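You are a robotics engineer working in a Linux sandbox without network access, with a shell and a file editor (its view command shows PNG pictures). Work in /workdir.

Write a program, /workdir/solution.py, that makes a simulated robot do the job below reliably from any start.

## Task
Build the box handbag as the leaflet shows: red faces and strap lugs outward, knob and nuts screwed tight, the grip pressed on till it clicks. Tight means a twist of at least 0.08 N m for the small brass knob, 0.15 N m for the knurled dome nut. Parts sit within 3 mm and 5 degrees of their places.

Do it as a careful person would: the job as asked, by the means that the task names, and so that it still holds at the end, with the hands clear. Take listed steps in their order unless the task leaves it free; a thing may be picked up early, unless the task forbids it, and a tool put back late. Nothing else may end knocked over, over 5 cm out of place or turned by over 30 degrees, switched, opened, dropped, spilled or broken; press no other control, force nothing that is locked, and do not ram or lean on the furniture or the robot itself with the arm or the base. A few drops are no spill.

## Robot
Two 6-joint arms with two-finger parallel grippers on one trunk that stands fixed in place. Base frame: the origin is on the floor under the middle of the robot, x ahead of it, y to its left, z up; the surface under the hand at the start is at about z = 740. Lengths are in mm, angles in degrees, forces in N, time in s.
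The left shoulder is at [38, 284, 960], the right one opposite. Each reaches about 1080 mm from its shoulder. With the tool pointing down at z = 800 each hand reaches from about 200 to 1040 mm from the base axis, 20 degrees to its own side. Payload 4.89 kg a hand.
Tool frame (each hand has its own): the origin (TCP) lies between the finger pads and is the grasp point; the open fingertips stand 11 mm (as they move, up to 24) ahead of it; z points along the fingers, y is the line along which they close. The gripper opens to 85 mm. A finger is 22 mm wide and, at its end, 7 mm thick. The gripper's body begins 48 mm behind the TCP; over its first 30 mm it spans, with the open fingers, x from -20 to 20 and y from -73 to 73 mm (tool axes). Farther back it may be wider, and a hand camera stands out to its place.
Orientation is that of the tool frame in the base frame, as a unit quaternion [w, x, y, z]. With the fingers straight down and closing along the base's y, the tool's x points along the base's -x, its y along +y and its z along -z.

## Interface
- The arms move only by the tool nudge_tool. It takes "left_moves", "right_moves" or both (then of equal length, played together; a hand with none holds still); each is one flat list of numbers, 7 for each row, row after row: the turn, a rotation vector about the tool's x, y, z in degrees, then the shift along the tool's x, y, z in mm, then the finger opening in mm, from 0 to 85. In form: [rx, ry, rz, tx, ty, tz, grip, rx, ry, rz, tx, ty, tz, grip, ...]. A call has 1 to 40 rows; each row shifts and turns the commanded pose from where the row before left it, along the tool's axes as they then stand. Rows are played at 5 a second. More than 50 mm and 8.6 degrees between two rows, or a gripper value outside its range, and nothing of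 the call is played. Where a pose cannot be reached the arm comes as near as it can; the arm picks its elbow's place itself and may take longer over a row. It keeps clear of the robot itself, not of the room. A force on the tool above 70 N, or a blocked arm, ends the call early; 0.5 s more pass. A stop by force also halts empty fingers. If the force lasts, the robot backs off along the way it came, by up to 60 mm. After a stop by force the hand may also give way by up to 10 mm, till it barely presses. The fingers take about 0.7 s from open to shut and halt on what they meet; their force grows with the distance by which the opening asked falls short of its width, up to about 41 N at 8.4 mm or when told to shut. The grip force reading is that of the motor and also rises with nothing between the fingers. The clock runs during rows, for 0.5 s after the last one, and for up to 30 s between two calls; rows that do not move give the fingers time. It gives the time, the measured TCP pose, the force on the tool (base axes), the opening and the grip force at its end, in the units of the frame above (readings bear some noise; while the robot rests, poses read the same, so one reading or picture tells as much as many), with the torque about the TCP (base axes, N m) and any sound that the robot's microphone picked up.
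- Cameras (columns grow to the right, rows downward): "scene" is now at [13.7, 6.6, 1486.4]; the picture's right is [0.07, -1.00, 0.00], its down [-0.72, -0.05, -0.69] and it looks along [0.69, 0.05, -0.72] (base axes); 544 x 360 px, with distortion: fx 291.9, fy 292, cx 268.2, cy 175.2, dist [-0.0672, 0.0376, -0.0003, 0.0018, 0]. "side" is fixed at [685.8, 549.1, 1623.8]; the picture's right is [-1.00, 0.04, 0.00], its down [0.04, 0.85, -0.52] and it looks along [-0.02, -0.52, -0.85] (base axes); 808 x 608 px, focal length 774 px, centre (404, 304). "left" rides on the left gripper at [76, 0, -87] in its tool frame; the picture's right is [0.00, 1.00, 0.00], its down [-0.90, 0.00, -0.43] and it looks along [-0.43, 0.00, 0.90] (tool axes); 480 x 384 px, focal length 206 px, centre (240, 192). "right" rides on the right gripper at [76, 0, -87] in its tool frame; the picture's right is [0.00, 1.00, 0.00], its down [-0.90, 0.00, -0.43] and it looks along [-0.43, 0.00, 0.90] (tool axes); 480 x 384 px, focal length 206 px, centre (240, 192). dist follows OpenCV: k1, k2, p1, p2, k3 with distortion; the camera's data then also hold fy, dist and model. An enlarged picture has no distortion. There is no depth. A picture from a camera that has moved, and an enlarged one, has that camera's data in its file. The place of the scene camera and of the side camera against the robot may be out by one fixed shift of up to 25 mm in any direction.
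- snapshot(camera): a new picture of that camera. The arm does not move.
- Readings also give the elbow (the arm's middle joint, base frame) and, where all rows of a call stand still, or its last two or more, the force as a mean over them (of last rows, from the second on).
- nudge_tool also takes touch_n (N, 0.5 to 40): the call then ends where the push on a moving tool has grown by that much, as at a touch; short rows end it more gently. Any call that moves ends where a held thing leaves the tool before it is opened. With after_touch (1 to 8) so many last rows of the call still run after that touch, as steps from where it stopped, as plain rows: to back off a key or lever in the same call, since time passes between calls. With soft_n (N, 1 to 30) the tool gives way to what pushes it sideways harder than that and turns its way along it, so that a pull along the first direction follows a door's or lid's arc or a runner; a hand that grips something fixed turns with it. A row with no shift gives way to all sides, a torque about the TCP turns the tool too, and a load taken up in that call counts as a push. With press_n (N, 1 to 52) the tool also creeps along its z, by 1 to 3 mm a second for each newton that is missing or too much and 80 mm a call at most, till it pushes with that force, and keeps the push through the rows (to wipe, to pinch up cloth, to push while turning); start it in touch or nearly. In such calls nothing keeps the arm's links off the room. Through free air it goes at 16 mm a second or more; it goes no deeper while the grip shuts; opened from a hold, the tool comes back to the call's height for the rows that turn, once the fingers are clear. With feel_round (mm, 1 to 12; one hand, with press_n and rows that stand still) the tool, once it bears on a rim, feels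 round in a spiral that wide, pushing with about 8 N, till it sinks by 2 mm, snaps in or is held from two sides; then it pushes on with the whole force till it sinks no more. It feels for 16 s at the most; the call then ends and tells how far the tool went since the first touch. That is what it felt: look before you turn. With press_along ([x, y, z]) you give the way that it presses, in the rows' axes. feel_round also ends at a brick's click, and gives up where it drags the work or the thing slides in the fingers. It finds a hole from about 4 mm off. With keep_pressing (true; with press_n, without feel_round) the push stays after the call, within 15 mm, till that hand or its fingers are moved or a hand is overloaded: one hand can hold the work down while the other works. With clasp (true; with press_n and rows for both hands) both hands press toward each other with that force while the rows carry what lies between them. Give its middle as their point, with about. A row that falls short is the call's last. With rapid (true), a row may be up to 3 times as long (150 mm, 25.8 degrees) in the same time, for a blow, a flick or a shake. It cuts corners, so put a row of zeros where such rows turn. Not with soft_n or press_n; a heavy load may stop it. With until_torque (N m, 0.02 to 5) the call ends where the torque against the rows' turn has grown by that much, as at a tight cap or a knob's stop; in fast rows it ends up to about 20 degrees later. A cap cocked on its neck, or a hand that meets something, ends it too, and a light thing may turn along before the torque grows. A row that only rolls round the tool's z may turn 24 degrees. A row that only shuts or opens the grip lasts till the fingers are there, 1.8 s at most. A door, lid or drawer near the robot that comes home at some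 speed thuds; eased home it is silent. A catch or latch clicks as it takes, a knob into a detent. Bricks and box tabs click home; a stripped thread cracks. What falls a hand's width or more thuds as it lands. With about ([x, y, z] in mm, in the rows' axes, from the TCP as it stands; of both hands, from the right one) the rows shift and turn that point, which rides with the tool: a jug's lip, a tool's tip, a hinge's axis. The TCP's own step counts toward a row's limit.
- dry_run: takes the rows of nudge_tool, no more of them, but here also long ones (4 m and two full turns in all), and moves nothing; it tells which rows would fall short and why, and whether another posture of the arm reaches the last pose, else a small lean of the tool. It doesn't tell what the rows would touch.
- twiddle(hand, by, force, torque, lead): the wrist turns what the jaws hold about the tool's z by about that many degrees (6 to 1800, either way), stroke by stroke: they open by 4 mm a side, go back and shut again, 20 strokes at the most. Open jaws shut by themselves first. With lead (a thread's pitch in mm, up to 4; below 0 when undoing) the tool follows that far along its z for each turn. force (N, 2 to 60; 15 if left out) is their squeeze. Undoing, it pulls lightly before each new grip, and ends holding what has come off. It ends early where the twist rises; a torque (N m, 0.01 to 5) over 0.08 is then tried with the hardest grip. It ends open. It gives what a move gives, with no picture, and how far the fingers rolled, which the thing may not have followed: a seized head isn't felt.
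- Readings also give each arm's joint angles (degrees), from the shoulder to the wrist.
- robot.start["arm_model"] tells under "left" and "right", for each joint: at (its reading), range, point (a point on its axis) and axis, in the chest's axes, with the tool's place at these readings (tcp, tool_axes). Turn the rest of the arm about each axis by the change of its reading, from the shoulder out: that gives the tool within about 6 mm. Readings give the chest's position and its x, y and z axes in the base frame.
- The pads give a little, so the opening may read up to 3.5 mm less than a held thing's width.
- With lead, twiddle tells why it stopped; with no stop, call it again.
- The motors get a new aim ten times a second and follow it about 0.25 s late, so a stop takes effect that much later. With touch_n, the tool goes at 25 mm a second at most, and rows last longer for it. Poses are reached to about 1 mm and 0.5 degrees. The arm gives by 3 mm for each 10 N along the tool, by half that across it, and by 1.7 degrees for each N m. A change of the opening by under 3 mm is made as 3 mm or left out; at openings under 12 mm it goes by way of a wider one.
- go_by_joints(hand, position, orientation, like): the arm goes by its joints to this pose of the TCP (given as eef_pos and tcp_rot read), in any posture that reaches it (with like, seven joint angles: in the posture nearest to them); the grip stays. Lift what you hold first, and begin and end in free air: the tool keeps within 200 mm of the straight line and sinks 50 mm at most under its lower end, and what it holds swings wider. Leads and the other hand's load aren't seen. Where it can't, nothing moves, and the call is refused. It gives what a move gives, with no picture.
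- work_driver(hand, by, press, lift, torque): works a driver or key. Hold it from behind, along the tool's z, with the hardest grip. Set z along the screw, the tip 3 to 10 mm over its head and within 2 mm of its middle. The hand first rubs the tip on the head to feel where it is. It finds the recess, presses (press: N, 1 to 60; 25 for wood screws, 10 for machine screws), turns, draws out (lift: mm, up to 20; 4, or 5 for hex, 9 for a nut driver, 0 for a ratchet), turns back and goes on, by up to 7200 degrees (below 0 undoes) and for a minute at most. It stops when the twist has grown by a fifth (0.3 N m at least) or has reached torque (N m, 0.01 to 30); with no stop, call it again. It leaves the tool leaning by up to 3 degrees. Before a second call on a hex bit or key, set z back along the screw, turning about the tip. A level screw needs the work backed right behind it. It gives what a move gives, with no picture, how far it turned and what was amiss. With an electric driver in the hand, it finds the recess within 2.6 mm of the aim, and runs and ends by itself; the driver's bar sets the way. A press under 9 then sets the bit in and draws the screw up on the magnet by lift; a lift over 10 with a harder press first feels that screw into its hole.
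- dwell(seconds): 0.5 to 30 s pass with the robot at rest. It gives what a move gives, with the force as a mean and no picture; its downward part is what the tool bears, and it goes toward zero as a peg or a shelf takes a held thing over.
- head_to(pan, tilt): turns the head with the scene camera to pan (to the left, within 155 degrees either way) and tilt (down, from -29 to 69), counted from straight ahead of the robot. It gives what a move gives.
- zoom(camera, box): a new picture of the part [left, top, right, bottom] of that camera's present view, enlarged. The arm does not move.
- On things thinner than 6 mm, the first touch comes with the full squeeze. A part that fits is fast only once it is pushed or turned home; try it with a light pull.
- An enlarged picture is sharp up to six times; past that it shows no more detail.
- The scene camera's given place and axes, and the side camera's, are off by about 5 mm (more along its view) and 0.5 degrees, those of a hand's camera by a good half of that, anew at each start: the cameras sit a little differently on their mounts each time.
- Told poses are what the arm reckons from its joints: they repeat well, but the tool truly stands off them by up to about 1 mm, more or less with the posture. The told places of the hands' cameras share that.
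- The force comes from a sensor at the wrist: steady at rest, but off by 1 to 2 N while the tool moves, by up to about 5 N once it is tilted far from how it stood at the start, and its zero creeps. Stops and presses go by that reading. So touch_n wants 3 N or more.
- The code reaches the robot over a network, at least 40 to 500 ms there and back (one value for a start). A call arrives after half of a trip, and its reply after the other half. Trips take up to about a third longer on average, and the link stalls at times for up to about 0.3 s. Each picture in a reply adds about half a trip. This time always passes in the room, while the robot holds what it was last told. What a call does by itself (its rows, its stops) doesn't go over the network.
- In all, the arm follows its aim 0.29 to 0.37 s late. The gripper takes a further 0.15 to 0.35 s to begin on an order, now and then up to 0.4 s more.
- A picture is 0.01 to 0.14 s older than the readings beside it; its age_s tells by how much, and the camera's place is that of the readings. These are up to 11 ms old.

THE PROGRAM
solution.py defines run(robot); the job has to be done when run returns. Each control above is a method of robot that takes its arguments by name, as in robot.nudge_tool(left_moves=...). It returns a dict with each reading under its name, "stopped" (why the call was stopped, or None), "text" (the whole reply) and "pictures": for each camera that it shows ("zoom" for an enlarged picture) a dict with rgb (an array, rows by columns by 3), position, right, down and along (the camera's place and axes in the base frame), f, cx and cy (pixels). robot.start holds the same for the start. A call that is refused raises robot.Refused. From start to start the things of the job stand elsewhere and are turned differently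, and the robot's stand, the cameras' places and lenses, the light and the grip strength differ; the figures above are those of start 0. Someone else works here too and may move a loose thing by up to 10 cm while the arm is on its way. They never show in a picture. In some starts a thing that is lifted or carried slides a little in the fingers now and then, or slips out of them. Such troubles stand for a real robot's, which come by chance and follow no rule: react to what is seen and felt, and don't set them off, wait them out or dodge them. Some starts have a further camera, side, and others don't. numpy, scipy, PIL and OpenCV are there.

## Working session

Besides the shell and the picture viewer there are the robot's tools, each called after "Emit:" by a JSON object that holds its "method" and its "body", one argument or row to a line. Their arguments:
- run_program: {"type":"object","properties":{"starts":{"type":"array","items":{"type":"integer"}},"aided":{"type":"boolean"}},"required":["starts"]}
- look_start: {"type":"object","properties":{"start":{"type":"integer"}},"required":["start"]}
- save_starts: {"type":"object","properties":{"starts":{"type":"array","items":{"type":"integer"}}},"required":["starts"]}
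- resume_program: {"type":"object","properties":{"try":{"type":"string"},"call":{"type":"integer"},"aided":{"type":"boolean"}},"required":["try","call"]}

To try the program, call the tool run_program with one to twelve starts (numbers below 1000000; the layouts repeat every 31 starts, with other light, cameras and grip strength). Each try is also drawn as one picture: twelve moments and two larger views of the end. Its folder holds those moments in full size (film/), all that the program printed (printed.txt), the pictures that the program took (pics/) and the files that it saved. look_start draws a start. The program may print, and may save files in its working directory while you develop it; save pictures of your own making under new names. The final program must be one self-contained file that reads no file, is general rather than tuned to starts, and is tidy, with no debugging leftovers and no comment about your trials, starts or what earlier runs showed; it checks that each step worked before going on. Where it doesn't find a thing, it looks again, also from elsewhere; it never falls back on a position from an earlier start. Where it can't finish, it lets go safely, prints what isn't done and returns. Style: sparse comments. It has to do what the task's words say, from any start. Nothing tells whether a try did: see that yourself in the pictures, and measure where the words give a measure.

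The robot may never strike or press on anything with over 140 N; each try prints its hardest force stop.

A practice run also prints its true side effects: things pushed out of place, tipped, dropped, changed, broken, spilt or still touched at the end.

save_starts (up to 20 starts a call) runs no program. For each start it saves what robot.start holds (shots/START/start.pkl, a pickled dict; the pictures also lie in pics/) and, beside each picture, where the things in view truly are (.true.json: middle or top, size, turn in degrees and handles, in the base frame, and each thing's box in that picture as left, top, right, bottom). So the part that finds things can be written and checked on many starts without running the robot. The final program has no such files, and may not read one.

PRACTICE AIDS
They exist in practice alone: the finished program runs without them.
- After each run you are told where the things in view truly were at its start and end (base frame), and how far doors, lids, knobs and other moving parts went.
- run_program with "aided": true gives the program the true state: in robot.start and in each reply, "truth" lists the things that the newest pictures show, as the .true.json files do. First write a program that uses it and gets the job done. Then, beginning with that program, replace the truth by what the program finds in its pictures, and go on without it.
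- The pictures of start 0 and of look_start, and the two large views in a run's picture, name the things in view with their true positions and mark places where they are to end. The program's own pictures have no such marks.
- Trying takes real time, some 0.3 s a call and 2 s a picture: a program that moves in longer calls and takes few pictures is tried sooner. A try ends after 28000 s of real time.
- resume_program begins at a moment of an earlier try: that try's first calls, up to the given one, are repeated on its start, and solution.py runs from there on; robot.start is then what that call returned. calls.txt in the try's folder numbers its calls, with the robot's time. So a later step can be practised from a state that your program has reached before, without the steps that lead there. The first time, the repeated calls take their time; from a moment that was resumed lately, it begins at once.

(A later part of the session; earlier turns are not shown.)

```bash
cd /workdir; cat dev/src/40_finding.py; cat dev/src/30_vision.py
```

```text
# ---------------------------------------------------------------- finding things

def find_board(view):
    """A rough pose of the board: the bluish rectangle with warmer wood all round it."""
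    blueness = np.clip(np.log(view.tone[..., 2] / view.tone[..., 0]), -0.3, 0.3)
    blueness -= np.median(blueness)
    border = np.full((74, 160), -1, np.float32)
    border[4:-4, 4:-4], border[10:-10, 10:-10] = 0.75, 0
    border -= border.mean() * (border != 0) / (border != 0).mean()
    grid = 5.0 * np.stack([*np.meshgrid(np.arange(-180, 180), np.arange(-110, 110)), np.zeros((220, 360))], axis=-1)
    found = []
    for yaw in range(50, 131, 2):
        plane = frame((650, 0, TABLE_Z + BOARD_THICKNESS), (0, 0, yaw))
        flat = cv2.remap(blueness, view.project(apply(plane, grid))[0].astype(np.float32), None, cv2.INTER_LINEAR)
        _, score, _, (i, j) = cv2.minMaxLoc(cv2.matchTemplate(flat, border, cv2.TM_CCORR))
        found.append((score / (border > 0).sum(), plane @ frame(grid[j + 37, i + 80] - (2.5, 2.5, 0))))
    score, pose = max(found, key=lambda option: option[0])
    return [pose @ frame(turn=(0, 0, flip)) @ frame((0, -45, 0)) for flip in (0, 180)] if score > 0.05 else []


# Brightness, warmth and pinkness of the materials (log scale): their means, then their spreads.
SHADES, SPREADS = np.array([[(-0.25, -0.28, 0.02), (0.25, 0.035, 0.025)], [(0.12, 0.28, -0.02), (0.25, 0.04, 0.03)],
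                            [(-0.5, 0.33, 0.15), (0.42, 0.13, 0.04)], [(-0.45, 0.72, 0.72), (0.42, 0.16, 0.18)],
                            [(-0.05, 0.65, -0.31), (0.45, 0.16, 0.07)], [(-0.7, -0.07, 0.09), (0.42, 0.06, 0.04)],
                            [(0.55, -0.06, 0.06), (0.22, 0.06, 0.035)], [(-0.22, 0.125, -0.015), (0.3, 0.04, 0.03)]]).transpose(1, 0, 2)
SIDES = np.array([frame(turn=t) for t in ((0, 0, 0), (180, 0, 0), (90, 0, 0), (-90, 0, 0), (0, 90, 0), (0, -90, 0))])
FOUND = 0.7


class Sheet:
    """A view at half size, with the depth and the material that each pixel should show; no depth where that is unknown."""

    def __init__(self, view, known):
        self.view, self.size = view, view.size // 2
        small = cv2.resize(view.rgb, tuple(self.size.tolist()), interpolation=cv2.INTER_AREA)
        self.shades = np.log(small + 12.0) @ np.array([(1 / 3, 1, 1), (1 / 3, 0, -2), (1 / 3, -1, 1)])
        pixels = 2 * np.dstack(np.meshgrid(*map(np.arange, self.size))) + 0.5
        self.rays = apply(view.pose, np.dstack([(pixels - view.centre) / view.f, np.ones(small.shape[:2])]))
        self.depth, self.material = np.full(small.shape[:2], np.inf), np.full(small.shape[:2], -1)
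        for body in known + view.hands:
            self.draw(body)
        self.depth[self.material < 0] = 0

    def draw(self, body):
        back, blind = inv(body.pose), body in self.view.hands or body.kind == 'leaflet'
        for solid in body.shape.solids:
            pixels, scale = self.view.project(apply(body.pose, solid.points))
            behind = scale > self.view.f
            if behind.all():
                continue
            bounds = (pixels.min(axis=0) / 2 - 6, pixels.max(axis=0) / 2 + 6)
            low, high = ((0, 0), self.size) if behind.any() else np.clip(bounds, 0, self.size).astype(int)
            window = np.s_[low[1]:high[1], low[0]:high[0]]
            depth = solid.hit(apply(back, self.view.eye), apply(back, self.rays[window]), 3.0 if blind else 0.3)
            nearer = depth < self.depth[window]
            self.depth[window][nearer] = 0 if blind else depth[nearer]
            self.material[window][nearer] = -1 if blind else solid.colour

    def gains(self, points, colours):
        """Which points show, and how much (-1 to 1) their pixels speak for these materials and against the expected ones."""
        pixels, scale = self.view.project(points)
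        i, j = np.moveaxis(np.clip(pixels / 2, 0, self.size - 1).astype(int), -1, 0)
        shown = self.view.inside(pixels) & (self.view.f / scale < self.depth[j, i] + 3)
        chance = self.chance[j, i, colours]
        usual = self.chance[j, i, self.material[j, i]] + 0.3 * (self.chance[j, i, MAT] + self.chance[j, i, PINE])
        return shown, (chance - usual) / (chance + usual + 1)


def hover(part, others):
    """How high a part is over what lies under it."""
    underside = part.shape.face[part.shape.normal @ part.pose[2, :3] < -0.5]
    points, eye, least = apply(part.pose, np.vstack([part.shape.corners, underside])), part.middle + 1e5 * Z, 99.0
    for body in others:
        if np.linalg.norm(body.middle - part.middle) < body.shape.radius + part.shape.radius + 20:
            back = inv(body.pose)
            for solid in body.shape.solids:
                heights = (solid.hit(apply(back, eye), apply(back, points), -0.5) - 1) * (eye[2] - points[:, 2]) - 0.5
                least = min(least, heights[heights > -6 - 9 * (body.kind == 'table')].min(initial=least))
    return least


def squared(part):
    """The pose of a round part, rolled about its axis so that its x is level; upright, its x lies along the base's y."""
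    axis = part.pose[:3, 2]
    x = unit(np.cross(axis, Z) if abs(axis[2]) < 0.87 else Y - axis * axis[1])
    pose = part.pose.copy()
    pose[:3, :3] = np.array([x, np.cross(axis, x), axis]).T
    return pose if part.kind in ROUND else part.pose


def settle(part, views, others, search=0, reaches=(3, 2, 1.2, 0.7, 0.4)):
    """Fits a part to pictures, flat on what bears it if that agrees; returns how likely it lies so."""
    agree = fit([part], views, others, search, reaches)
    axes = np.vstack([squared(part)[:3, :3].T, -squared(part)[:3, :3].T])
    up = axes[axes[:, 2].argmax()]
    flat = part.at(tipped(part.pose, up, Z, part.middle))
    if angle(up, Z) < 25 and abs(height := hover(flat, others)) < 8:
        flat.pose = raised(flat.pose, -height)
        racked = part.kind in PANELS and abs(flat.pose[2, 2]) > 0.9
        axes = frame(flat.middle * (1, 1, 0) + (0, 0, flat.corners[:, 2].min()), turn_of(flat.pose) * racked)
        score = fit([flat], views, others, 0, reaches[1:], spread=(3, 3, 0, 3 * racked, 0, 3), axes=axes)
        if score > agree - 0.12 - 0.1 * racked:
            part.pose = flat.pose
            return score + 0.06 + 0.04 * (flat.pose[2, 2] > 0.9)
    return agree - 0.02 * np.clip(abs(hover(part, others)) - 1, 0, 10)


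def look_alikes(part, kinds):
    """Bodies of these kinds in the place of a part, each way up and round."""
    middle = part.pose @ frame(part.shape.middle)
    turns = [(0, 0, 0), (180, 0, 0)] + [(0, 180, 0), (0, 0, 180)] * (part.kind not in ROUND + REVERSIBLE)
    turns += [(90, 0, 0), (-90, 0, 0)] * (part.kind in ROUND + ('grip',)) + [(0, 90, 0), (0, -90, 0)] * (part.kind in ROUND)
    return [Body(kind, middle @ frame(turn=turn) @ frame(-shape_of(kind).middle)) for kind in kinds for turn in turns]


class Finder:
    """Finds things in views as the poses at which their colours explain what the known things do not."""

    def __init__(self, views, known):
        self.views, self.known = views, list(known)
        self.sheets, self.random = [Sheet(view, self.known) for view in views], np.random.default_rng()
        for camera in {view.camera for view in views}:
            sheets = [sheet for sheet in self.sheets if sheet.view.camera == camera]
            cast = np.median(np.vstack([s.shades[s.material == m][::7] - SHADES[m] for s in sheets for m in (MAT, PINE)]), axis=0)
            for sheet in sheets:
                off = (((sheet.shades - cast)[..., None, :] - SHADES) / SPREADS) ** 2
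                sheet.chance = np.exp(-0.5 * off.sum(axis=-1)) * 0.05 / SPREADS.prod(axis=1)

    def add(self, body):
        self.known.append(body)
        for sheet in self.sheets:
            sheet.draw(body)

    def rate(self, shape, poses, count=400, behind=()):
        """For poses: the mean gain over what shows of the shape, and how much shows, summed over the views."""
        turn = poses[:, :3, :3].transpose(0, 2, 1)
        points, normals = shape.face[:count] @ turn + poses[:, None, :3, 3], shape.normal[:count] @ turn
        gained, seen = np.zeros((2, len(poses)))
        for sheet in self.sheets:
            pixels, scale = sheet.view.project(points.mean(axis=1))
            near = sheet.view.inside(pixels, -shape.radius * np.minimum(scale, 5)[:, None])
            if near.any():
                facing = np.maximum(np.einsum('nkd,nd->nk', normals[near], unit(sheet.view.eye - points[near].mean(axis=1))), 0)
                shown, gain = sheet.gains(points[near], shape.colour[:count])
                for body in behind:
                    shown &= ~body.hides(sheet.view.eye, points[near].reshape(-1, 3), 1).reshape(shown.shape)
                gained[near] += (facing * shown * gain).mean(axis=1)
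                seen[near] += (facing * shown).mean(axis=1)
        return gained, seen

    def guesses(self, shape, count):
        """Random poses that bring a point of the shape onto a pixel of its colour that nothing explains."""
        eyes, rays, colours = [], [], []
        for sheet, colour in itertools.product(self.sheets, np.unique(shape.colour)):
            usual = np.take_along_axis(sheet.chance, sheet.material[..., None], axis=2)[..., 0]
            odd = (sheet.chance[..., colour] > 2 + 2 * usual) & (sheet.depth > 0)
            found = sheet.rays[cv2.erode(odd.astype(np.uint8), np.ones((2, 2))) > 0] - sheet.view.eye
            rays.append(found)
            eyes.append(np.broadcast_to(sheet.view.eye, found.shape))
            colours.append(np.full(len(found), colour))
        eyes, rays, colours = map(np.concatenate, (eyes, rays, colours))
        if not len(rays):
            return np.zeros((0, 4, 4))
        sample = self.random.integers(len(shape.face), size=count)
        pick = self.random.integers(len(rays), size=count)
        for colour in np.unique(colours):
            alike = shape.colour[sample] == colour
            pick[alike] = self.random.choice(np.flatnonzero(colours == colour), alike.sum())
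        poses = SIDES[self.random.choice(6, count, p=[0.5] + [0.1] * 5)]
        poses[:, :3, :3] = Rotation.from_rotvec(self.random.uniform(0, 7, (count, 1)) * Z).as_matrix() @ poses[:, :3, :3]
        ground = TABLE_Z + self.random.choice([0, 0, 9, 9, 9, 17, 21, 115], count)
        anchor = np.einsum('nij,nj->ni', poses[:, :3, :3], shape.face[sample])
        height = ground + anchor[:, 2] - (poses[:, 2, :3] @ shape.corners.T).min(axis=1)
        poses[:, :3, 3] = eyes[pick] + rays[pick] * ((height - eyes[pick, 2]) / rays[pick, 2])[:, None] - anchor
        return poses

    def improve(self, shape, poses, reach, rounds=8):
        """Jiggles poses in ever smaller steps toward a higher gain; returns them, the best first."""
        for k in np.linspace(1, 0.12, rounds) ** 1.5:
            steps = self.random.normal(size=(len(poses), 40, 6)) * (1, 1, 0.4, 0.6, 0.6, 1) * k * reach
            steps *= self.random.random(steps.shape) < 0.5
            steps[:, 0] = 0
            trials = np.repeat(poses[:, None], 40, axis=1).reshape(-1, 4, 4)
            middle, steps = trials[:, :3, :3] @ shape.middle + trials[:, :3, 3], steps.reshape(-1, 6)
            trials[:, :3, :3] = Rotation.from_rotvec(steps[:, 3:] * 1.5 / shape.radius).as_matrix() @ trials[:, :3, :3]
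            trials[:, :3, 3] = middle + steps[:, :3] - trials[:, :3, :3] @ shape.middle
            score = self.score(shape, trials, int(60 / np.sqrt(k))).reshape(-1, 40)
            poses = trials.reshape(-1, 40, 4, 4)[np.arange(len(poses)), score.argmax(axis=1)]
        return poses[np.argsort(-self.score(shape, poses, 400))]

    def score(self, shape, poses, count):
        gained, seen = self.rate(shape, poses, count)
        return gained / np.sqrt(seen + 1)

    def search(self, shape):
        """Likely poses, the best first."""
        poses = self.guesses(shape, 5000)
        if not len(poses):
            return poses
        poses, kept = poses[np.argsort(-self.score(shape, poses, 50))], []
        middles = poses[:, :3, :3] @ shape.middle + poses[:, :3, 3]
        for i in range(len(poses)):
            if len(kept) < 20 and (np.linalg.norm(middles[kept] - middles[i], axis=1) < shape.radius).sum() < 5:
                kept.append(i)
        return self.improve(shape, poses[kept], 3 + shape.radius / 8)

    def leaflet(self, board):
        """The leaflet, which stands on the table behind the board."""
        places = itertools.product(range(-400, 401, 20), range(-400, -110, 15), range(-130, -49, 5))
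        poses = np.array([board @ frame((x, y, -BOARD_THICKNESS), (0, 0, yaw)) for x, y, yaw in places])
        leaflet = Body('leaflet', poses[self.score(shape_of('leaflet'), poses, 150).argmax()])
        fit([leaflet], self.views, self.known, search=20, reaches=(10, 6, 4, 2), spread=(20, 20, 0, 0, 0, 5))
        return leaflet

    def judge(self, part, neighbours=()):
        """Settles a part; returns how well its edges and its colours then agree with the views."""
        views = [v for v in self.views if v.inside(v.project(part.middle)[0], -part.shape.radius)]
        agree = settle(part, views, self.known + list(neighbours), 6 * (part.shape.radius > 40), (3, 1.8, 1.1, 0.7))
        gained, seen = self.rate(part.shape, part.pose[None], behind=neighbours)
        return (agree + 0.5 * gained[0] / (seen[0] + 0.1)) * min(1, 0.4 + gained[0] / 0.4)

    def hidden(self, part):
        return self.rate(part.shape, part.pose[None])[1][0] < 0.25

    def find(self, kinds, hints=()):
        """A part of the first kind, or of the others, which look like it; None if none shows."""
        shape, places = shape_of(kinds[0]), []
        for pose in self.search(shape):
            if all(gap(pose @ frame(shape.middle), T @ frame(shape.middle))[0] > shape.radius / 2 for T in places):
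                places.append(pose)
        parts = [Body(kinds[0], pose) for pose in (*places[:4], *hints)]
        if not parts:
            return None
        part = max(parts, key=self.judge)
        parts = look_alikes(part, kinds)
        parts += [b.at(self.improve(b.shape, b.pose[None], 3 + shape.radius / 12)[0]) for b in parts]
        score, part = max(((self.judge(b), b) for b in parts), key=lambda option: option[0])
        return part if score > FOUND else None

    def racked(self, kinds, board):
        """The panels of these kinds that stand in the rack."""
        slots = [board @ frame((RACK_X, y, 0)) for y in RACK_YS]
        best = [(0, Body('pocket', slot)) for slot in slots]
        for _ in range(2):
            options = []
            for k, slot in enumerate(slots):
                neighbours = [b for i, (_, b) in enumerate(best) if b and i != k]
                panels = [[Body(kind, slot @ frame(turn=(0, 0, yaw))) for yaw in (0, 180)] for kind in kinds]
                options.append([max(((self.judge(b, neighbours), b) for b in pair), key=lambda o: o[0]) for pair in panels])
                options[-1] += [(FOUND, None)] * 3
            best = max(([row[i] for row, i in zip(options, order)] for order in itertools.permutations(range(len(kinds) + 3), 3)),
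                       key=lambda choice: sum(score for score, _ in choice))
        return [b for _, b in best if b]
# ---------------------------------------------------------------- pictures

class View:
    """An enlarged picture. `fix` is the correction of its camera's told pose; `hands` are the grippers in it."""

    def __init__(self, picture, camera, fix=np.eye(4), hands=()):
        self.camera, self.fix, self.hands = camera, fix, list(hands)
        self.told = camera_pose(picture)
        self.f, self.centre = picture['f'], np.array([picture['cx'], picture['cy']]) - 0.5
        self.rgb = picture['rgb']
        self.size = np.array(self.rgb.shape[1::-1])
        self.tone = cv2.GaussianBlur(np.sqrt(self.rgb.astype(np.float32) + 4) * 16, (0, 0), 0.8)
        self.classes = None

    @property
    def pose(self):
        return self.told @ self.fix

    @property
    def eye(self):
        return self.pose[:3, 3]

    def project(self, points):
        """Pixels and pixels per mm."""
        local = apply(inv(self.pose), points)
        scale = self.f / np.maximum(local[..., 2], 1e-3)
        return local[..., :2] * scale[..., None] + self.centre, scale

    def inside(self, pixels, margin=0):
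        return ((pixels >= margin) & (pixels <= self.size - 1 - margin)).all(axis=-1)

    def ground(self, pixels, z):
        rays = np.c_[(np.atleast_2d(pixels) - self.centre) / self.f, np.ones(np.size(pixels) // 2)] @ self.pose[:3, :3].T
        return self.eye + rays * ((z - self.eye[2]) / rays[:, 2:])

    def unhidden(self, body, points, others):
        """Which points on a body's surface show in the picture."""
        free, ray = self.inside(self.project(points)[0], 3), body.middle - self.eye
        others = [body] + [b for b in others if b is not body] + self.hands
        middles = np.array([b.middle for b in others]) - self.eye
        aside = np.linalg.norm(middles - np.clip(middles @ ray / (ray @ ray), 0, 1)[:, None] * ray, axis=1)
        for other, distance in zip(others, aside):
            if distance < body.shape.radius + other.shape.radius and free.any():
                free[free] = ~other.hides(self.eye, points[free], 0.6 if other in self.hands else -0.15)
        return free

    def edges(self, body, others):
        """Indices of the body's edge samples that show."""
        shape = body.shape
        sight = unit(apply(inv(body.pose), self.eye) - shape.edge)
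        a, b = (sight * shape.left).sum(axis=1), (sight * shape.right).sum(axis=1)
        shown = ((a > 0) != (b > 0)) | (shape.sharp & (np.minimum(a, b) > 0.1))
        index = np.flatnonzero(shown & (np.abs((sight * shape.tangent).sum(axis=1)) < 0.97))
        return index[self.unhidden(body, apply(body.pose, shape.edge[index]), others)]

    def trace(self, body, index):
        points = apply(body.pose, body.shape.edge[index])
        pixels, scale = self.project(points)
        along = unit(self.project(points + 0.1 * body.shape.tangent[index] @ body.pose[:3, :3].T)[0] - pixels)
        return points, pixels, scale, along, along[:, ::-1] * [1, -1]

    def slide(self, body, index, reach):
        """Like match, but all the edge samples shift together to where the most edges lie."""
        points, pixels, scale, _, across = self.trace(body, index)
        stride = max(1.0, reach * scale.mean() / 12)
        smooth = cv2.GaussianBlur(self.tone, (0, 0), 0.5 * stride)
        slopes = [cv2.Sobel(smooth, cv2.CV_32F, *d, scale=stride / 4) for d in ((1, 0), (0, 1))]
        steps = np.arange(-12, 13) * reach * scale.mean() / 12
        shifts = np.array(list(itertools.product(steps, steps)))
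        some = slice(None, None, 1 + len(index) // 300)
        places = (pixels[some, None] + shifts).astype(np.float32)
        slope = sum(cv2.remap(s, places, None, cv2.INTER_LINEAR) * across[some, k, None, None] for k, s in enumerate(slopes))
        slope = (slope ** 2).sum(axis=2)
        score = body.shape.length[index][some] @ (slope / (slope + 20.0 ** 2))
        best = shifts[(score * (1 - 0.1 * (shifts ** 2).sum(axis=1) / steps[0] ** 2)).argmax()]
        return points, across, across @ best / scale, np.ones(len(index)), np.full(len(index), 2.0)

    def match(self, body, index, reach):
        """For edge samples: their direction across in the picture, and how far (mm) the likeliest edge lies that way."""
        points, pixels, scale, along, across = self.trace(body, index)
        span = max(reach * scale.mean(), 1.2)
        stride = max(1.0, span / 8)
        steps = np.arange(-np.ceil(2 * span / stride) - 2, np.ceil(2 * span / stride) + 3) * stride
        line = pixels[:, None] + steps[:, None] * across[:, None]
        profile = sum(cv2.remap(self.tone, (line + k * along[:, None]).astype(np.float32), None, cv2.INTER_LINEAR,
                                borderMode=cv2.BORDER_REPLICATE) for k in (-2, 0, 2)) / 3
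        slope = np.linalg.norm(profile[:, 2:] - profile[:, :-2], axis=2)
        before, peak, after = slope[:, :-2], slope[:, 1:-1], slope[:, 2:]
        where = steps[2:-2] + stride * 0.5 * (after - before) / np.maximum(2 * peak - before - after, 1e-3)
        strength = np.where((peak >= before) & (peak > after), peak ** 2 / (peak ** 2 + 12.0 ** 2), 0)
        best = (strength * peak ** 0.3 * np.exp(-0.5 * (where / span) ** 2)).argmax(axis=1)
        rows = np.arange(len(index))
        strength = strength[rows, best]
        return points, across, np.where(strength > 0, where[rows, best], 0) / scale, strength, span / scale


def camera_pose(picture):
    T = frame(picture['position'])
    T[:3, :3] = Rotation.from_matrix(np.array([picture['right'], picture['down'], picture['along']]).T).as_matrix()
    return T


def twist_rows(push, points, T):
    """How shifts (mm) and turns (degrees) of frame T, in its own axes, move points along the directions `push`."""
    return np.c_[push @ T[:3, :3], np.radians(np.cross(points - T[:3, 3], push)) @ T[:3, :3]]


FREE = (30, 30, 30, 20, 20, 20)


def fit(bodies, views, others=(), search=0, reaches=(3, 2, 1.2, 0.7, 0.4), spread=FREE, axes=None, cameras=None):
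    """Moves bodies as one till their edges lie on those in the views; returns the share of edges that agree.

    It first searches `search` mm round, then matches edges within `reaches`.
    `spread` is how far they may be off (mm, degrees) in the frame `axes`, else in the base's axes about their middle.
    `cameras` names the cameras whose mounts are fitted too, each with its spread."""
    cameras = cameras or {}
    scene = list(others) + [b for b in bodies if b not in others]
    prior = 1 / (np.concatenate([spread, *cameras.values()]) + 1e-4) ** 2
    moved = np.zeros(len(prior))
    agree = total = 0.0
    stages = [(View.slide, search), (View.slide, search / 2)] * bool(search) + [(View.match, r) for r in reaches]
    looked = np.inf
    for measure, reach in stages:
        if np.abs(moved - looked).max() > 0.7:
            shown, looked = [(body, view, view.edges(body, scene)) for body in bodies for view in views], moved.copy()
        for _ in range(2 if measure is View.match else 1):
            H, g = np.diag(prior), -prior * moved
            agree = total = 0.0
            pivot = frame(bodies[0].middle) if axes is None else axes
            for body, view, index in shown:
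                if len(index) < 8:
                    continue
                points, across, off, strength, span = measure(view, body, index, reach)
                local = apply(inv(view.pose), points)
                push = np.c_[across, -(across * local[:, :2]).sum(axis=1) / local[:, 2]] @ view.pose[:3, :3].T
                J = np.hstack([twist_rows(push, points, pivot)]
                              + [twist_rows(push, points, view.pose) * -float(name == view.camera) for name in cameras])
                length = body.shape.length[index]
                weight = 0.25 * length * strength / (span ** 2 * 0.35 + off ** 2)
                H, g = H + J.T @ (J * weight[:, None]), g + J.T @ (weight * off)
                agree += (length * np.minimum(1, 2 * strength) * np.exp(-0.5 * (off / span) ** 2)).sum()
                total += length.sum()
            step = np.linalg.solve(H, g)
            moved += step
            motion, *mounts = [frame(s[:3], s[3:]) for s in step.reshape(-1, 6)]
            for body in bodies:
                body.pose = rigid(pivot @ motion @ inv(pivot) @ body.pose)
            for name, mount in zip(cameras, mounts):
                for view in views:
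                    if view.camera == name:
                        view.fix = view.fix @ mount
    return agree / (total + 10)
```

```bash
cd /workdir; for s in 1 4 13 18; do echo == $s; tail -3 runs/021_start$s/calls.txt | cut -c1-250; ls -la --time-style=full-iso runs/021_start$s/ | head -12; done; for s in 0 2 3 5 6 8 10 16; do echo == $s; grep -m1 STOCK runs/021_start$s/log.txt | cut -c1-600; done; free -m; nproc
```

```text
== 1
76 128.4 s zoom
77 129.0 s zoom
78 129.5 s zoom
total 4716
drwxr-xr-x  4 agent agent    4096 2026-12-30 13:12:37.133819115 +0000 .
drwxr-xr-x 45 agent agent    4096 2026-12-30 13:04:48.893840143 +0000 ..
-rw-r--r--  1 agent agent    1305 1970-01-01 00:00:00.000000000 +0000 calls.txt
drwxr-xr-x  2 agent agent    4096 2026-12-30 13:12:36.465819145 +0000 film
-rw-r--r--  1 agent agent 1521269 1970-01-01 00:00:00.000000000 +0000 film.png
-rw-r--r--  1 agent agent    3127 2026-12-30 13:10:42.845824248 +0000 log.txt
drwxr-xr-x  2 agent agent    4096 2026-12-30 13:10:47.403582204 +0000 pics
-rw-r--r--  1 agent agent       0 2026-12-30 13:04:48.557840158 +0000 printed.txt
-rw-r--r--  1 agent agent  100375 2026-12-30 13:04:48.155952733 +0000 solution.py
-rw-r--r--  1 agent agent 3174535 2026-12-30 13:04:49.161840131 +0000 start.pkl
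== 4
79 131.3 s zoom
80 131.9 s zoom
81 132.6 s zoom
total 4748
drwxr-xr-x  4 agent agent    4096 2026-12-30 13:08:53.541829156 +0000 .
drwxr-xr-x 45 agent agent    4096 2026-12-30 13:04:48.893840143 +0000 ..
-rw-r--r--  1 agent agent    1364 1970-01-01 00:00:00.000000000 +0000 calls.txt
drwxr-xr-x  2 agent agent    4096 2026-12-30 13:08:52.481829204 +0000 film
-rw-r--r--  1 agent agent 1554746 1970-01-01 00:00:00.000000000 +0000 film.png
-rw-r--r--  1 agent agent    3199 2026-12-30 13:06:10.573836475 +0000 log.txt
drwxr-xr-x  2 agent agent    4096 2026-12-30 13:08:45.753829506 +0000 pics
-rw-r--r--  1 agent agent       0 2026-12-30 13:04:00.661842309 +0000 printed.txt
-rw-r--r--  1 agent agent  100375 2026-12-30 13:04:00.343265427 +0000 solution.py
-rw-r--r--  1 agent agent 3174544 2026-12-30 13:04:01.341842279 +0000 start.pkl
== 13
76 106.1 s zoom
77 106.3 s zoom
78 106.6 s zoom
total 4820
drwxr-xr-x  4 agent agent    4096 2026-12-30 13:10:44.061824193 +0000 .
drwxr-xr-x 45 agent agent    4096 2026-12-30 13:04:48.893840143 +0000 ..
-rw-r--r--  1 agent agent    1298 1970-01-01 00:00:00.000000000 +0000 calls.txt
drwxr-xr-x  2 agent agent    4096 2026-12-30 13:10:43.061824238 +0000 film
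-rw-r--r--  1 agent agent 1628234 1970-01-01 00:00:00.000000000 +0000 film.png
-rw-r--r--  1 agent agent    3089 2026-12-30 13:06:38.549835219 +0000 log.txt
drwxr-xr-x  2 agent agent    4096 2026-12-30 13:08:45.757829506 +0000 pics
-rw-r--r--  1 agent agent       0 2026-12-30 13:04:25.533892204 +0000 printed.txt
-rw-r--r--  1 agent agent  100375 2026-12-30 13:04:25.146357443 +0000 solution.py
-rw-r--r--  1 agent agent 3174539 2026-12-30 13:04:26.159233155 +0000 start.pkl
== 18
79 99.1 s zoom
80 99.2 s zoom
81 99.4 s zoom
total 4756
drwxr-xr-x  4 agent agent    4096 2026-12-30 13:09:02.721828744 +0000 .
drwxr-xr-x 45 agent agent    4096 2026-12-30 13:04:48.893840143 +0000 ..
-rw-r--r--  1 agent agent    1339 1970-01-01 00:00:00.000000000 +0000 calls.txt
drwxr-xr-x  2 agent agent    4096 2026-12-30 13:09:01.881828782 +0000 film
-rw-r--r--  1 agent agent 1560681 1970-01-01 00:00:00.000000000 +0000 film.png
-rw-r--r--  1 agent agent    3197 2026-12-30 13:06:34.785835388 +0000 log.txt
drwxr-xr-x  2 agent agent    4096 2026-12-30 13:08:45.753829506 +0000 pics
-rw-r--r--  1 agent agent       0 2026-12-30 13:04:24.577841235 +0000 printed.txt
-rw-r--r--  1 agent agent  100375 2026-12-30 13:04:24.173841253 +0000 solution.py
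-rw-r--r--  1 agent agent 3174563 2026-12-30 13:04:25.061841213 +0000 start.pkl
== 0
[75 94] STOCK FIT9 640s missing [] badge[747,251,787]t1 divider[796,251,783]t0 pocket[847,251,787]t2 handle[675,-260,779]t0 rim[867,-308,758]t11 top[726,-228,758]t0 end[666,331,790]t0 end[653,190,790]t0 grip[654,5,757]t0 lug[650,81,759]t0 lug[651,-81,759]t0 nut[594,143,758]t0 nut[699,254,758]t0 knob[598,-83,757]t0 collar[548,-168,745]t0 collar[904,82,745]t0
== 2
[81 144] STOCK FIT9 505s missing [] badge[596,250,787]t2 divider[645,250,783]t0 pocket[696,250,787]t2 handle[525,-260,779]t0 rim[709,-98,758]t3 top[601,-250,758]t0 end[416,169,790]t0 end[731,78,790]t0 grip[449,28,757]t0 lug[500,81,759]t0 lug[500,-81,759]t0 nut[711,-310,758]t0 nut[739,327,759]t0 knob[517,8,757]t0 collar[565,183,754]t0 collar[564,-146,754]t0
== 3
[81 116] STOCK FIT9 837s missing ['collar'] badge[698,300,787]t1 divider[746,300,783]t0 pocket[797,300,787]t2 handle[558,-272,779]t0 rim[830,-211,757]t4 top[701,-199,758]t0 end[621,382,790]t0 end[513,126,790]t0 grip[582,57,757]t0 lug[600,131,759]t0 lug[600,-31,759]t0 nut[535,380,758]t0 nut[790,50,759]t0 knob[652,133,757]t0 collar[622,284,754]t0
== 5
[81 100] STOCK FIT9 511s missing [] badge[745,250,787]t1 divider[794,250,783]t0 pocket[845,250,787]t2 handle[611,-324,779]t0 rim[888,-309,756]t20 top[750,-251,758]t0 end[617,338,790]t0 end[580,-99,790]t0 grip[696,-20,757]t0 lug[650,-82,759]t0 lug[676,97,751]t180 nut[708,-142,759]t0 nut[593,173,758]t0 knob[597,80,757]t0 collar[586,-187,754]t0 collar[903,50,745]t0
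== 6
[78 112] STOCK FIT9 610s missing [] badge[597,151,787]t1 divider[645,151,783]t0 pocket[696,151,787]t2 handle[468,-342,779]t0 rim[728,-406,755]t172 top[602,-351,758]t0 end[413,3,790]t0 end[732,181,790]t180 grip[470,-100,757]t0 lug[500,-181,759]t0 lug[500,-19,759]t0 nut[630,37,758]t0 nut[446,-182,759]t0 knob[506,-119,757]t0 collar[411,-114,754]t0 collar[685,-2,754]t0
== 8
[81 108] STOCK FIT9 840s missing [] badge[696,300,787]t2 divider[745,300,783]t0 pocket[796,300,787]t2 handle[624,-210,779]t0 rim[845,-235,753]t7 top[698,-201,758]t0 end[616,246,790]t0 end[808,34,790]t0 grip[569,50,757]t0 lug[599,-31,759]t0 lug[600,131,759]t0 nut[513,11,759]t0 nut[528,-66,759]t0 knob[659,129,757]t0 collar[680,409,754]t0 collar[528,-187,754]t0
== 10
[82 92] STOCK FIT9 851s missing [] badge[598,250,787]t1 divider[647,250,783]t0 pocket[698,249,787]t2 handle[474,-269,779]t0 rim[683,-329,761]t0 top[599,-251,758]t0 end[459,202,790]t0 end[601,133,790]t0 grip[491,-3,757]t0 lug[500,-81,759]t0 lug[501,81,759]t0 nut[546,274,758]t0 nut[397,19,750]t0 knob[547,68,757]t0 collar[687,88,754]t0 collar[426,-94,754]t0
== 16
[78 124] STOCK FIT9 607s missing [] badge[747,250,787]t1 divider[796,250,783]t0 pocket[848,250,787]t1 handle[613,-296,779]t0 rim[896,-97,752]t12 top[726,-305,758]t0 end[608,262,790]t0 end[951,254,750]t90 grip[645,12,757]t0 lug[651,-81,759]t0 lug[651,81,759]t0 nut[873,-228,759]t0 nut[674,285,758]t0 knob[608,-83,757]t0 collar[564,-48,754]t0 collar[549,-86,745]t0
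               total        used        free      shared  buff/cache   available
Mem:            3984         281        3790          13          74        3703
Swap:              0           0           0
2
```

```bash
cd /workdir; cat dev/src/50_arm.py dev/src/60_planning.py
```

```text
# ---------------------------------------------------------------- the arms

DOWN = frame(turn=(0, 180, 0))


class Trouble(Exception):
    """A step did not go as it should."""


class Rethink(Exception):
    """A close look showed that a part lies otherwise than the plan assumed."""


def pointing(at, yaw=0.0, lean=(0, 0, 0)):
    """Tool pose with the fingers down, turned about the vertical and then leaned about its own axes."""
    return frame(at, (0, 0, yaw)) @ DOWN @ frame(turn=lean)


def aim(picture, points, margin):
    """Zoom box of a camera round the points, as far as they are in its view."""
    local = apply(inv(picture['pose']), points)
    local = local[local[:, 2] > 20]
    size = np.array(picture['size'], float)
    if not len(local):
        return [0, 0, int(size[0]), int(size[1])]
    pixels, pad = local[:, :2] / local[:, 2:] * picture['f'] + picture['centre'], margin * picture['f'] / local[:, 2:]
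    low, high = np.clip((pixels - pad).min(axis=0), 0, size), np.clip((pixels + pad).max(axis=0), 0, size)
    half = size / 2 * np.clip(((high - low) / size).max(), 1 / 6, 1)
    middle = np.clip((low + high) / 2, half, size - half)
    return [int(round(v)) for v in (*(middle - half), *(middle + half))]


def lens(picture):
    return {'pose': camera_pose(picture), 'f': picture['f'], 'centre': (picture['cx'], picture['cy']),
            'size': picture['rgb'].shape[1::-1]}


class Arm:
    def __init__(self, robot, name):
        self.robot, self.name = robot, name
        self.side = 1 if name == 'left' else -1
        start, model = robot.start, robot.start['arm_model'][name]
        chest = frame(start['chest position'])
        chest[:3, :3] = np.array(start['chest axes']).T
        self.moving = [i for i, (low, high) in enumerate(model['range']) if high > low]
        self.zero, self.range = np.array(model['at'])[self.moving], np.array(model['range'])[self.moving]
        self.pivots = apply(chest, model['point'])[self.moving]
        self.axes = unit(np.array(model['axis'])[self.moving] @ chest[:3, :3].T)
        tool = frame(model['tcp'])
        tool[:3, :3] = np.array(model['tool_axes']).T
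        self.tool_at_zero = rigid(chest @ tool)
        self.load = self.hold = self.grasp = None
        self.read(start)
        self.pose[:3, :3] = self.tool_at_zero[:3, :3]
        self.lens = lens(start['pictures'][name])
        self.mount, self.fix = inv(self.pose) @ self.lens['pose'], np.eye(4)
        self.asked, self.aim = 85.0, self.pose

    def read(self, reply):
        w, x, y, z = reply[self.name + '_tcp_rot']
        self.pose = frame(reply[self.name + '_eef_pos'], Rotation.from_quat([x, y, z, w]).as_rotvec(degrees=True))
        self.joints = np.array(reply[self.name + '_joint angles'])[self.moving]
        self.opening = reply[self.name + '_width']
        self.force = np.array(reply[self.name + '_wrist_force'])
        self.torque = np.array(reply[self.name + '_wrist_torque'])
        self.stopped, self.said = reply['stopped'], reply['text']
        if self.load:
            self.load.pose = self.pose @ self.hold

    def forward(self, joints):
        """Tool pose, and a point on and the direction of each joint's axis."""
        turns = Rotation.from_rotvec(self.axes * (joints - self.zero)[:, None], degrees=True).as_matrix()
        T, pivots, axes = np.eye(4), [], []
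        for pivot, axis, turn in zip(self.pivots, self.axes, turns):
            pivots.append(T[:3, :3] @ pivot + T[:3, 3])
            axes.append(T[:3, :3] @ axis)
            step = np.eye(4)
            step[:3, :3], step[:3, 3] = turn, pivot - turn @ pivot
            T = T @ step
        return T @ self.tool_at_zero, np.array(pivots), np.array(axes)

    def solve(self, goal, seed=None):
        """Joint angles for a pose in the arm's usual posture, or None where it is not well within reach."""
        joints = np.array(self.zero if seed is None else seed, float)
        for _ in range(40):
            T, pivots, axes = self.forward(joints)
            roll = turn_of(inv(T) @ goal)[2]
            if abs(roll) > 20:
                joints[5] += roll * np.sign(axes[5] @ T[:3, 2])
                continue
            error = np.r_[goal[:3, 3] - T[:3, 3], 300 * np.radians(turn_of(goal @ inv(T)))]
            if np.abs(error).max() < 0.3:
                joints[5] = (joints[5] + 180) % 360 - 180
                room = np.minimum(joints - self.range[:, 0], self.range[:, 1] - joints)
                return joints if (room > (3, 3, 10, 3, 3, 3)).all() and 20 < joints[4] < 160 else None
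            J = np.r_[np.cross(axes, T[:3, 3] - pivots).T, 300 * axes.T]
            step = np.degrees(np.linalg.solve(J.T @ J + 30 * np.eye(6), J.T @ error))
            joints += step / max(1, np.abs(step).max() / 20)
            joints[2] = max(joints[2], 4)
        return None

    def links(self, joints):
        """Points along the middle of the forearm and wrist."""
        pivots = self.forward(joints)[1]
        return np.vstack([np.linspace(a, b, n) for a, b, n in zip(pivots[2:], pivots[3:], (8, 3, 3))])

    def between(self, start, goal, step, turn):
        """Poses along the straight way, rolling the way round that the last joint allows."""
        roll = 0.0
        if gap(start, goal)[1] > 8:
            ends = [self.solve(T, self.joints) for T in (start, goal)]
            if ends[0] is not None and ends[1] is not None:
                roll = (ends[1][5] - ends[0][5]) * np.sign(self.axes[5] @ self.tool_at_zero[:3, 2])
        swing, shift = turn_of(inv(start) @ goal @ frame(turn=(0, 0, -roll))), goal[:3, 3] - start[:3, 3]
        count = int(np.ceil(max(np.linalg.norm(shift) / step, np.linalg.norm(swing + roll * Z) / turn, 1)))
        return [frame(t * shift) @ start @ frame(turn=t * swing) @ frame(turn=t * roll * Z)
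                for t in np.arange(1, count + 1) / count]

    def play(self, steps, **options):
        """Plays steps given in the tool's frame; True unless something stopped them.

        `aim` follows the commanded pose, which the arm meets only to some tenths of a millimetre."""
        for k in range(0, len(steps), 40):
            rows = [float(v) for step in steps[k:k + 40] for v in (*turn_of(step), *step[:3, 3], self.asked)]
            self.read(self.robot.nudge_tool(**{self.name + '_moves': rows}, **options))
            self.aim = reduce(np.matmul, steps[k:k + 40], self.aim)
            distance, turn = gap(self.aim, self.pose)
            self.aim = self.pose if self.stopped or distance > 1.5 or turn > 0.6 else rigid(0.6 * self.aim + 0.4 * self.pose)
            if self.load and self.opening < self.grasp.width - 3.4:
                lost, self.load = self.load, None
                raise Trouble(f'the {lost.kind} slipped out of the fingers')
            if self.stopped:
                return False
        return True

    def move(self, *goals, step=40.0, turn=7.5, rest=2, **options):
        poses = [self.aim]
        for goal in goals:
            poses += self.between(poses[-1], goal, step, turn)
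        return self.play([inv(a) @ b for a, b in zip(poses, poses[1:])] + [np.eye(4)] * rest, **options)

    def go(self, *goals, step=40.0):
        """Moves through free air and makes sure that it arrived."""
        for _ in range(3):
            if not self.move(*goals, step=step):
                raise Trouble(f'the {self.name} hand was stopped on its way')
            distance, turn = gap(self.pose, goals[-1])
            if distance < 2 and turn < 0.8:
                return
            goals = goals[-1:]
        raise Trouble(f'the {self.name} hand did not get where it should')

    def fingers(self, opening):
        self.asked = float(np.clip(opening, 0, 85))
        self.play([np.eye(4)] * 3)

    def hand(self):
        return gripper(self.pose, self.opening)

    def bulk(self):
        return [self.hand()] + [Body('link', frame(point)) for point in self.links(self.joints)[::2]]

    def zoom(self, window):
        picture = self.robot.zoom(camera=self.name, box=window)['pictures']['zoom']
        self.pose = rigid(camera_pose(picture) @ inv(self.mount))
        return View(picture, self.name, self.fix, [self.hand()])

    def look(self, points, margin=10.0):
        return self.zoom(aim({**self.lens, 'pose': self.pose @ self.mount @ self.fix}, points, margin))

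    def sweep(self):
        """All that the camera sees beside the gripper, in four enlarged pictures."""
        width, height = self.lens['size']
        return [self.zoom([x, y, x + width // 2, y + height // 2]) for y in (0, height // 3) for x in (0, width // 2)]


class Head:
    def __init__(self, robot):
        self.robot, self.lens, self.fix = robot, lens(robot.start['pictures']['scene']), np.eye(4)

    def turn(self, pan, tilt):
        self.robot.head_to(pan=pan, tilt=tilt)
        self.lens = lens(self.robot.snapshot(camera='scene')['pictures']['scene'])

    def zoom(self, window, hands=()):
        return View(self.robot.zoom(camera='scene', box=window)['pictures']['zoom'], 'scene', self.fix, hands)

    def look(self, points, margin=10.0, hands=()):
        return self.zoom(aim({**self.lens, 'pose': self.lens['pose'] @ self.fix}, points, margin), hands)




# ---------------------------------------------------------------- planning

def spots(xs, y, z):
    return [(x, y, z) for x in xs]


def all_round(width, *heights):
    return [(frame(turn=(0, 0, a))[:3, 0], width, [(0, 0, z) for z in heights], (3.5, -1)) for a in range(0, 180, 15)]


def panel_pinches(height, z, depth):
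    return [(Y, 4, spots((0, 20, -20), 0, z), (depth,)), (Z, height, spots((40, -40, 60, -60, 15, -15), 0, height / 2), (0.8,))]


# Where the fingers can close on a part: along which line, its width there, spots for the pads (best first),
# and how far the fingertips may reach past such a spot.
PINCHES = {
    'end': [(X, 20, [(0, 0, 66), (0, 10, 66), (0, -10, 66), (0, 0, 16)], (10, 4)),
            (Y, 58, [(0, 0, 66), (0, 0, 41), (0, 0, 16)], (7, 1))],
    'divider': panel_pinches(68, 56, 10),
    'badge': panel_pinches(76, 70, 7),
    'pocket': panel_pinches(76, 70, 7),
    'rim': [(Y, 58, spots((0, 20, -20, 45, -45, 70, -70), 0, 4), (6, 2.5, -1)),
            (Z, 8, spots((40, -40), 22, 4) + spots((40, -40), -22, 4), (6,))],
    'top': [(Y, 46, spots((0, 20, -20, 45, -45), 0, 8), (5, 1.5, -1)), (Z, 11, spots((40, -40), 0, 5.5), (0,))],
    'lug': [(Y, 22, spots((3, 12), 0, 2), (3.5, 0.8, -2)), (X, 38.7, [(10.65, 0, 2)], (3.5, 0.8, -2))],
    'handle': [(Y, 7.8, spots((0, 12, -12, 22, -22), 0, 56.3), (12,)), (Z, 7.8, spots((22, -22), 0, 56.3), (6, 2.7))],
    'grip': [(Y, 18, spots((0, 12, -12), 0, 8), (6, 0)), (X, 56, [(0, 0, 8)], (6, 0, -2))],
    'collar': all_round(17.2, 5.1, 2.5),
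    'knob': all_round(17.8, 6, 3.5, 9),
    'nut': all_round(20.8, 5.5, 3, 8),
}


class Grasp:
    """A tool pose in a part's frame. An upright one comes straight from the part's top, near its middle."""

    def __init__(self, closing, width, spot, toward, depth, cost):
        self.width, self.cost, self.toward = width, cost, toward
        self.upright = toward[2] < -0.999 and abs(spot[0]) <= 20
        self.pose = np.eye(4)
        self.pose[:3] = np.array([np.cross(closing, toward), closing, toward, spot + (depth - fingertip(width)) * toward]).T

    def fits(self, shape):
        """Whether the pads meet the part and the rest of the hand does not."""
        shut, ajar = [clearance([gripper(self.pose, max(self.width + d, 0))], [Body('', np.eye(4), shape)]) for d in (-4, 4)]
        return shut < -1.2 and ajar > 0

    def upside(self, kind):
        """The side that comes to lie upward when the part is put down with the hand as upright as can be."""
        up = -self.toward * (1, 1, 1.01 if self.toward[2] < 0 else 0.99)
        axis = np.abs(up).argmax()
        return unit(up * (1, 1, 0)) if kind in ROUND and abs(up[2]) < np.hypot(*up[:2]) else np.eye(3)[axis] * np.sign(up[axis])

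    def lowest(self, pose):
        """Height of the lowest corner of the fingertips, with the part at a pose."""
        half = self.width / 2
        return apply(pose @ self.pose, box((-11, 11), (-half - 7.5, half + 7.5), (fingertip(self.width),)))[:, 2].min()


@lru_cache(None)
def grasps_of(kind):
    found = []
    for k, (closing, width, places, depths) in enumerate(PINCHES[kind]):
        first = Y if abs(closing[2]) > 0.5 else Z
        for turn in range(0, 360, 15):
            toward = frame(turn=closing * turn)[:3, :3] @ first
            found += [Grasp(sign * closing, width, np.array(spot), toward, depth, 2 * i + 3 * j + 6 * k * (kind not in ROUND))
                      for i, spot in enumerate(places) for j, depth in enumerate(depths) for sign in (1, -1)]
    return found


def backed(pose, distance):
    return pose @ frame((0, 0, -distance))


def room(arm, pose, opening, obstacles, seed=None, load=()):
    """How much room the arm and its load have at a pose; far below zero where it cannot get there."""
    joints = arm.solve(pose, seed)
    if joints is None:
        return -99.0
    least = clearance([gripper(pose, opening), *load], obstacles)
    links = arm.links(joints)
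    return min([least] + [body.distance(links, 100) - 54 for body in obstacles])


def finger_room(pose, width, obstacles):
    """Room for the fingers to come round something and shut, and the opening that gives it."""
    ground = [b for b in obstacles if b.kind in ('table', 'board')]
    others = [b for b in obstacles if b not in ground]
    best, shut = (-99.0, width), min(5 * clearance([gripper(pose, width)], ground), clearance([gripper(pose, width)], others))
    for opening in np.minimum(width + np.array((16, 9, 6)), 85) if shut > 1 else ():
        least = min(shut, 5 * clearance([gripper(pose, opening)], ground),
                    clearance([gripper(backed(pose, d), opening) for d in (0, 25, 60)], others))
        if least > best[0] + 1:
            best = least, opening
        if least > 4.5:
            break
    return best


def reaches(arm, poses, obstacles):
    """Whether the arm gets to all the poses with its links clear."""
    joints = [arm.solve(pose) for pose in poses]
    return all(j is not None and all(b.distance(arm.links(j), 100) > 60 for b in obstacles) for j in joints)


def route(arm, goal, obstacles):
    """Waypoints to a goal, raised as little as gives room all the way."""
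    opening, heights = max(arm.opening, arm.asked), (40, 80, 130, 190, 260)

    def room_at(T):
        return room(arm, T, opening, obstacles, arm.joints, [arm.load.at(T @ arm.hold)] if arm.load else [])

    def free(a, b, need):
        return all(room_at(T) > need for T in arm.between(a, b, 25, 15))

    def lifts(T):
        need, found = min(room_at(T) - 1, 10), []
        for foot in [T] + [backed(T, d) for d in (40, 80) if T[2, 2] > -0.98 and free(T, backed(T, d), need)]:
            chain = [T, foot] if foot is not T else [T]
            found.append(chain)
            for height in heights:
                if not free(chain[-1], raised(foot, height), need):
                    break
                chain = chain + [raised(foot, height)]
                found.append(chain[:2 if foot is not T else 1] + chain[-1:])
        return [chain for chain in found if room_at(chain[-1]) > 10]

    if free(arm.pose, goal, 10):
        return [goal]
    pairs = sorted(itertools.product(lifts(arm.pose), lifts(goal)), key=lambda p: p[0][-1][2, 3] + p[1][-1][2, 3])
    for inward in (0, 120):
        for out, back in pairs:
            between = arm.between(out[-1], back[-1], 25, 15)
            way = [out[-1]] + [frame((-inward, 0, 0)) @ between[len(between) // 2]] * bool(inward) + [back[-1]]
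            if all(free(a, b, 10) for a, b in zip(way, way[1:])):
                return out[1:-1] + way + back[-2::-1]
    raise Trouble(f'no free way for the {arm.name} hand')


class Seat:
    """A part's place in the bag's frame.

    `entry` is the height over it at which the part may first touch; `guide` is the kind of part that it fits to."""

    def __init__(self, kind, at, yaw, entry, guide='tips'):
        self.kind, self.entry, self.guide = kind, entry, guide
        turns = range(0, 360, 15) if kind in ROUND else (0, 180) if kind in REVERSIBLE else (0,)
        self.poses = [frame(at, (0, 0, yaw + turn)) for turn in turns]
        self.pose, self.body, self.fast = self.poses[0], None, kind not in FASTENED


def leaflet_steps():
    def pair(kind, z):
        return [Seat(kind, (ROD_X, 0, z), 0, ROD_TOP - z), Seat(kind, (-ROD_X, 0, z), 180, ROD_TOP - z)]

    return [*pair('end', 16), Seat('divider', (0, 0, 21), 0, 77, 'end'),
            Seat('badge', (0, 21, 21), 0, 77, 'end'), Seat('pocket', (0, -21, 21), 180, 77, 'end'),
            Seat('rim', (0, 0, 98), 0, ROD_TOP - 98), Seat('top', (0, 0, 101), 0, 5, 'rim'),
            Seat('knob', (0, 0, 112), 0, 7, 'top'), *pair('lug', 106), *pair('collar', 110),
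            Seat('handle', (0, 0, 120), 0, ROD_TOP - 120), *pair('nut', 124), Seat('grip', (0, 0, 169), 0, 11, 'handle')]


class Bench:
    """What stands where, and what the arms can do among it."""

    def __init__(self, arms):
        self.arms, self.seats, self.loose = arms, leaflet_steps(), []
        self.table = self.board = self.base = self.leaflet = None

    def set_board(self, pose):
        self.table, self.board, self.base = [Body(kind, pose) for kind in ('table', 'board', 'base')]

    @property
    def bag(self):
        return [self.base] + [seat.body for seat in self.seats if seat.body]

    def things(self, *but):
        return [b for b in [self.table, self.board, self.leaflet, *self.bag, *self.loose] if b and b not in but]

    def missing(self):
        """The kinds of the parts whose places are not known, the largest first."""
        kinds = [seat.kind for seat in self.seats if not seat.body]
        for part in self.loose:
            kinds.remove(part.kind)
        return sorted(kinds, key=lambda kind: -shape_of(kind).radius)

    def other(self, arm):
        return self.arms[arm is self.arms[0]]

    def takes(self, part, wanted, things):
        """Ways (arm, grasp, opening) to take a part by a wanted grasp: the best first, the tight ones last."""
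        ways, tight = [], []
        for grasp in filter(wanted, grasps_of(part.kind)):
            tool = part.pose @ grasp.pose
            if tool[2, 2] < -0.64 and abs(tool[2, 1]) < 0.42 and grasp.lowest(part.pose) > TABLE_Z + 0.9:
                ways.append((grasp.cost + angle(tool[:3, 2], -Z) / 10 + 20 * abs(tool[2, 1]), grasp, tool))
        for _, grasp, tool in sorted(ways, key=lambda way: way[0]):
            space, opening = finger_room(tool, grasp.width, things)
            if space > 1 and grasp.fits(part.shape):
                for arm in sorted(self.arms, key=lambda arm: -arm.side * part.middle[1]):
                    if reaches(arm, (tool, backed(tool, 65), raised(tool, 40)), things):
                        if space > 4.5:
                            yield arm, grasp, opening
                        else:
                            tight.append((-space, arm, grasp, opening))
        yield from (way[1:] for way in sorted(tight, key=lambda way: round(way[0])))

    def seat_for(self, arm, grasp, part, seat):
        """The way round in which the arm can best bring a part to its seat by this grasp, if it can."""
        best, bag = (np.inf, None), self.bag
        around = self.things(part, *bag)
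        for pose in seat.poses if grasp.upright else ():
            tool = self.base.pose @ pose @ grasp.pose
            across = np.degrees(np.arctan2(*(pose @ grasp.pose)[:2, 1])) % 180
            if seat.kind == 'nut' and min(across, 180 - across) > 1:
                continue
            joints = [arm.solve(T) for T in (tool, raised(tool, seat.entry + 25))]
            if any(j is None for j in joints) or abs(joints[0][5]) >= best[0] or seat.kind in SCREWED and abs(joints[0][5]) > 110:
                continue
            if (clearance([gripper(tool, grasp.width + 6)], bag) > 0.5
                    and min(room(arm, raised(tool, h), grasp.width + 8, around) for h in (0, 40)) > 5):
                best = abs(joints[0][5]), pose
        return best[1]

    def free_places(self, part, up):
        """Poses on the board, with that side of the part up and room round it; the nearest first."""
        if part.kind in PANELS and up[2] > 0.5:
            places = [self.board.pose @ frame((RACK_X, y, 0), (0, 0, yaw)) for y in RACK_YS for yaw in (0, 180)]
            yield from (T for T in places if clearance([part.at(T)], [b for b in self.loose if b is not part]) > 12)
            return
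        lying = tipped(np.eye(4), up, Z, (0, 0, 0)) @ frame(-part.shape.middle)
        lying = raised(lying, -apply(lying, part.shape.corners)[:, 2].min())
        around = [Body('fittings', self.board.pose), self.leaflet] + [b for b in self.loose if b is not part]
        grid = [self.board.pose @ frame((x, y, 0)) for x in range(-330, 331, 30) for y in range(-80, 171, 30)]
        grid.sort(key=lambda T: np.linalg.norm(T[:3, 3] - part.middle) + 0.5 * abs(T[1, 3]))
        for margin in (29, 12):
            for place, yaw in itertools.product(grid, range(0, 360, 45)):
                body = part.at(place @ frame(turn=(0, 0, yaw)) @ lying)
                on_board = (np.abs(apply(inv(self.board.pose), body.corners)[:, :2] - (0, 45)) < (360, 140)).all()
                if on_board and clearance([body], around) > margin and clearance([body], self.bag, 80) > 45 + margin:
                    yield body.pose

    def place_for(self, arm, grasp, part, up, good=lambda: True):
        """Where the arm can put the part down with that side up, and `good` holds once it lies there."""
        things, origin, tries = self.things(part), part.pose, 0
        for pose in itertools.islice(self.free_places(part, up), 160):
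            drop = max(0, self.board.pose[2, 3] + 1.3 - grasp.lowest(pose))
            if drop > (8 if part.kind in ROUND else 4.5) or tries > 12:
                break
            tool = raised(pose, drop) @ grasp.pose
            if finger_room(tool, grasp.width, things)[0] > 4.5 and reaches(arm, (tool, backed(tool, 65), raised(tool, 40)), things):
                part.pose, tries = pose, tries + 1
                fine, part.pose = good(), origin
                if fine:
                    return pose
        return None

    def way_in(self, part, seat, things):
        """A way (arm, grasp, opening, seat pose) to take a part and set it straight in."""
        for arm, grasp, opening in itertools.islice(self.takes(part, lambda grasp: grasp.upright, things), 40):
            if (pose := self.seat_for(arm, grasp, part, seat)) is not None:
                return arm, grasp, opening, pose
        return None

    def meeting(self, giver, given, taken, part):
        """A pose of the part in the air at which the other arm can take it over."""
        taker, things = self.other(giver), self.things(part)
        down, across = unit(given.toward + taken.toward), unit(given.toward - taken.toward)
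        turn = np.eye(4)
        turn[:3, :3] = np.array([-Z, -giver.side * Y, np.cross(Z, giver.side * Y)]).T @ [down, across, np.cross(down, across)]
        for z, yaw in itertools.product((130, 210), (0, 25, -25, 50, -50)):
            at = apply(self.board.pose, (0, 130, z))
            pose = frame(at, (0, 0, yaw)) @ turn @ frame(-part.shape.middle)
            first, second = pose @ given.pose, pose @ taken.pose
            if min(room(giver, T, 85, things, load=[part.at(pose)]) for T in (first, backed(first, 60))) > 15:
                links = [Body('link', frame(point)) for point in giver.links(giver.solve(first))]
                if min(room(taker, T, taken.width + 16, things + links) for T in (second, backed(second, 65))) > 15:
                    return pose
        return None
```

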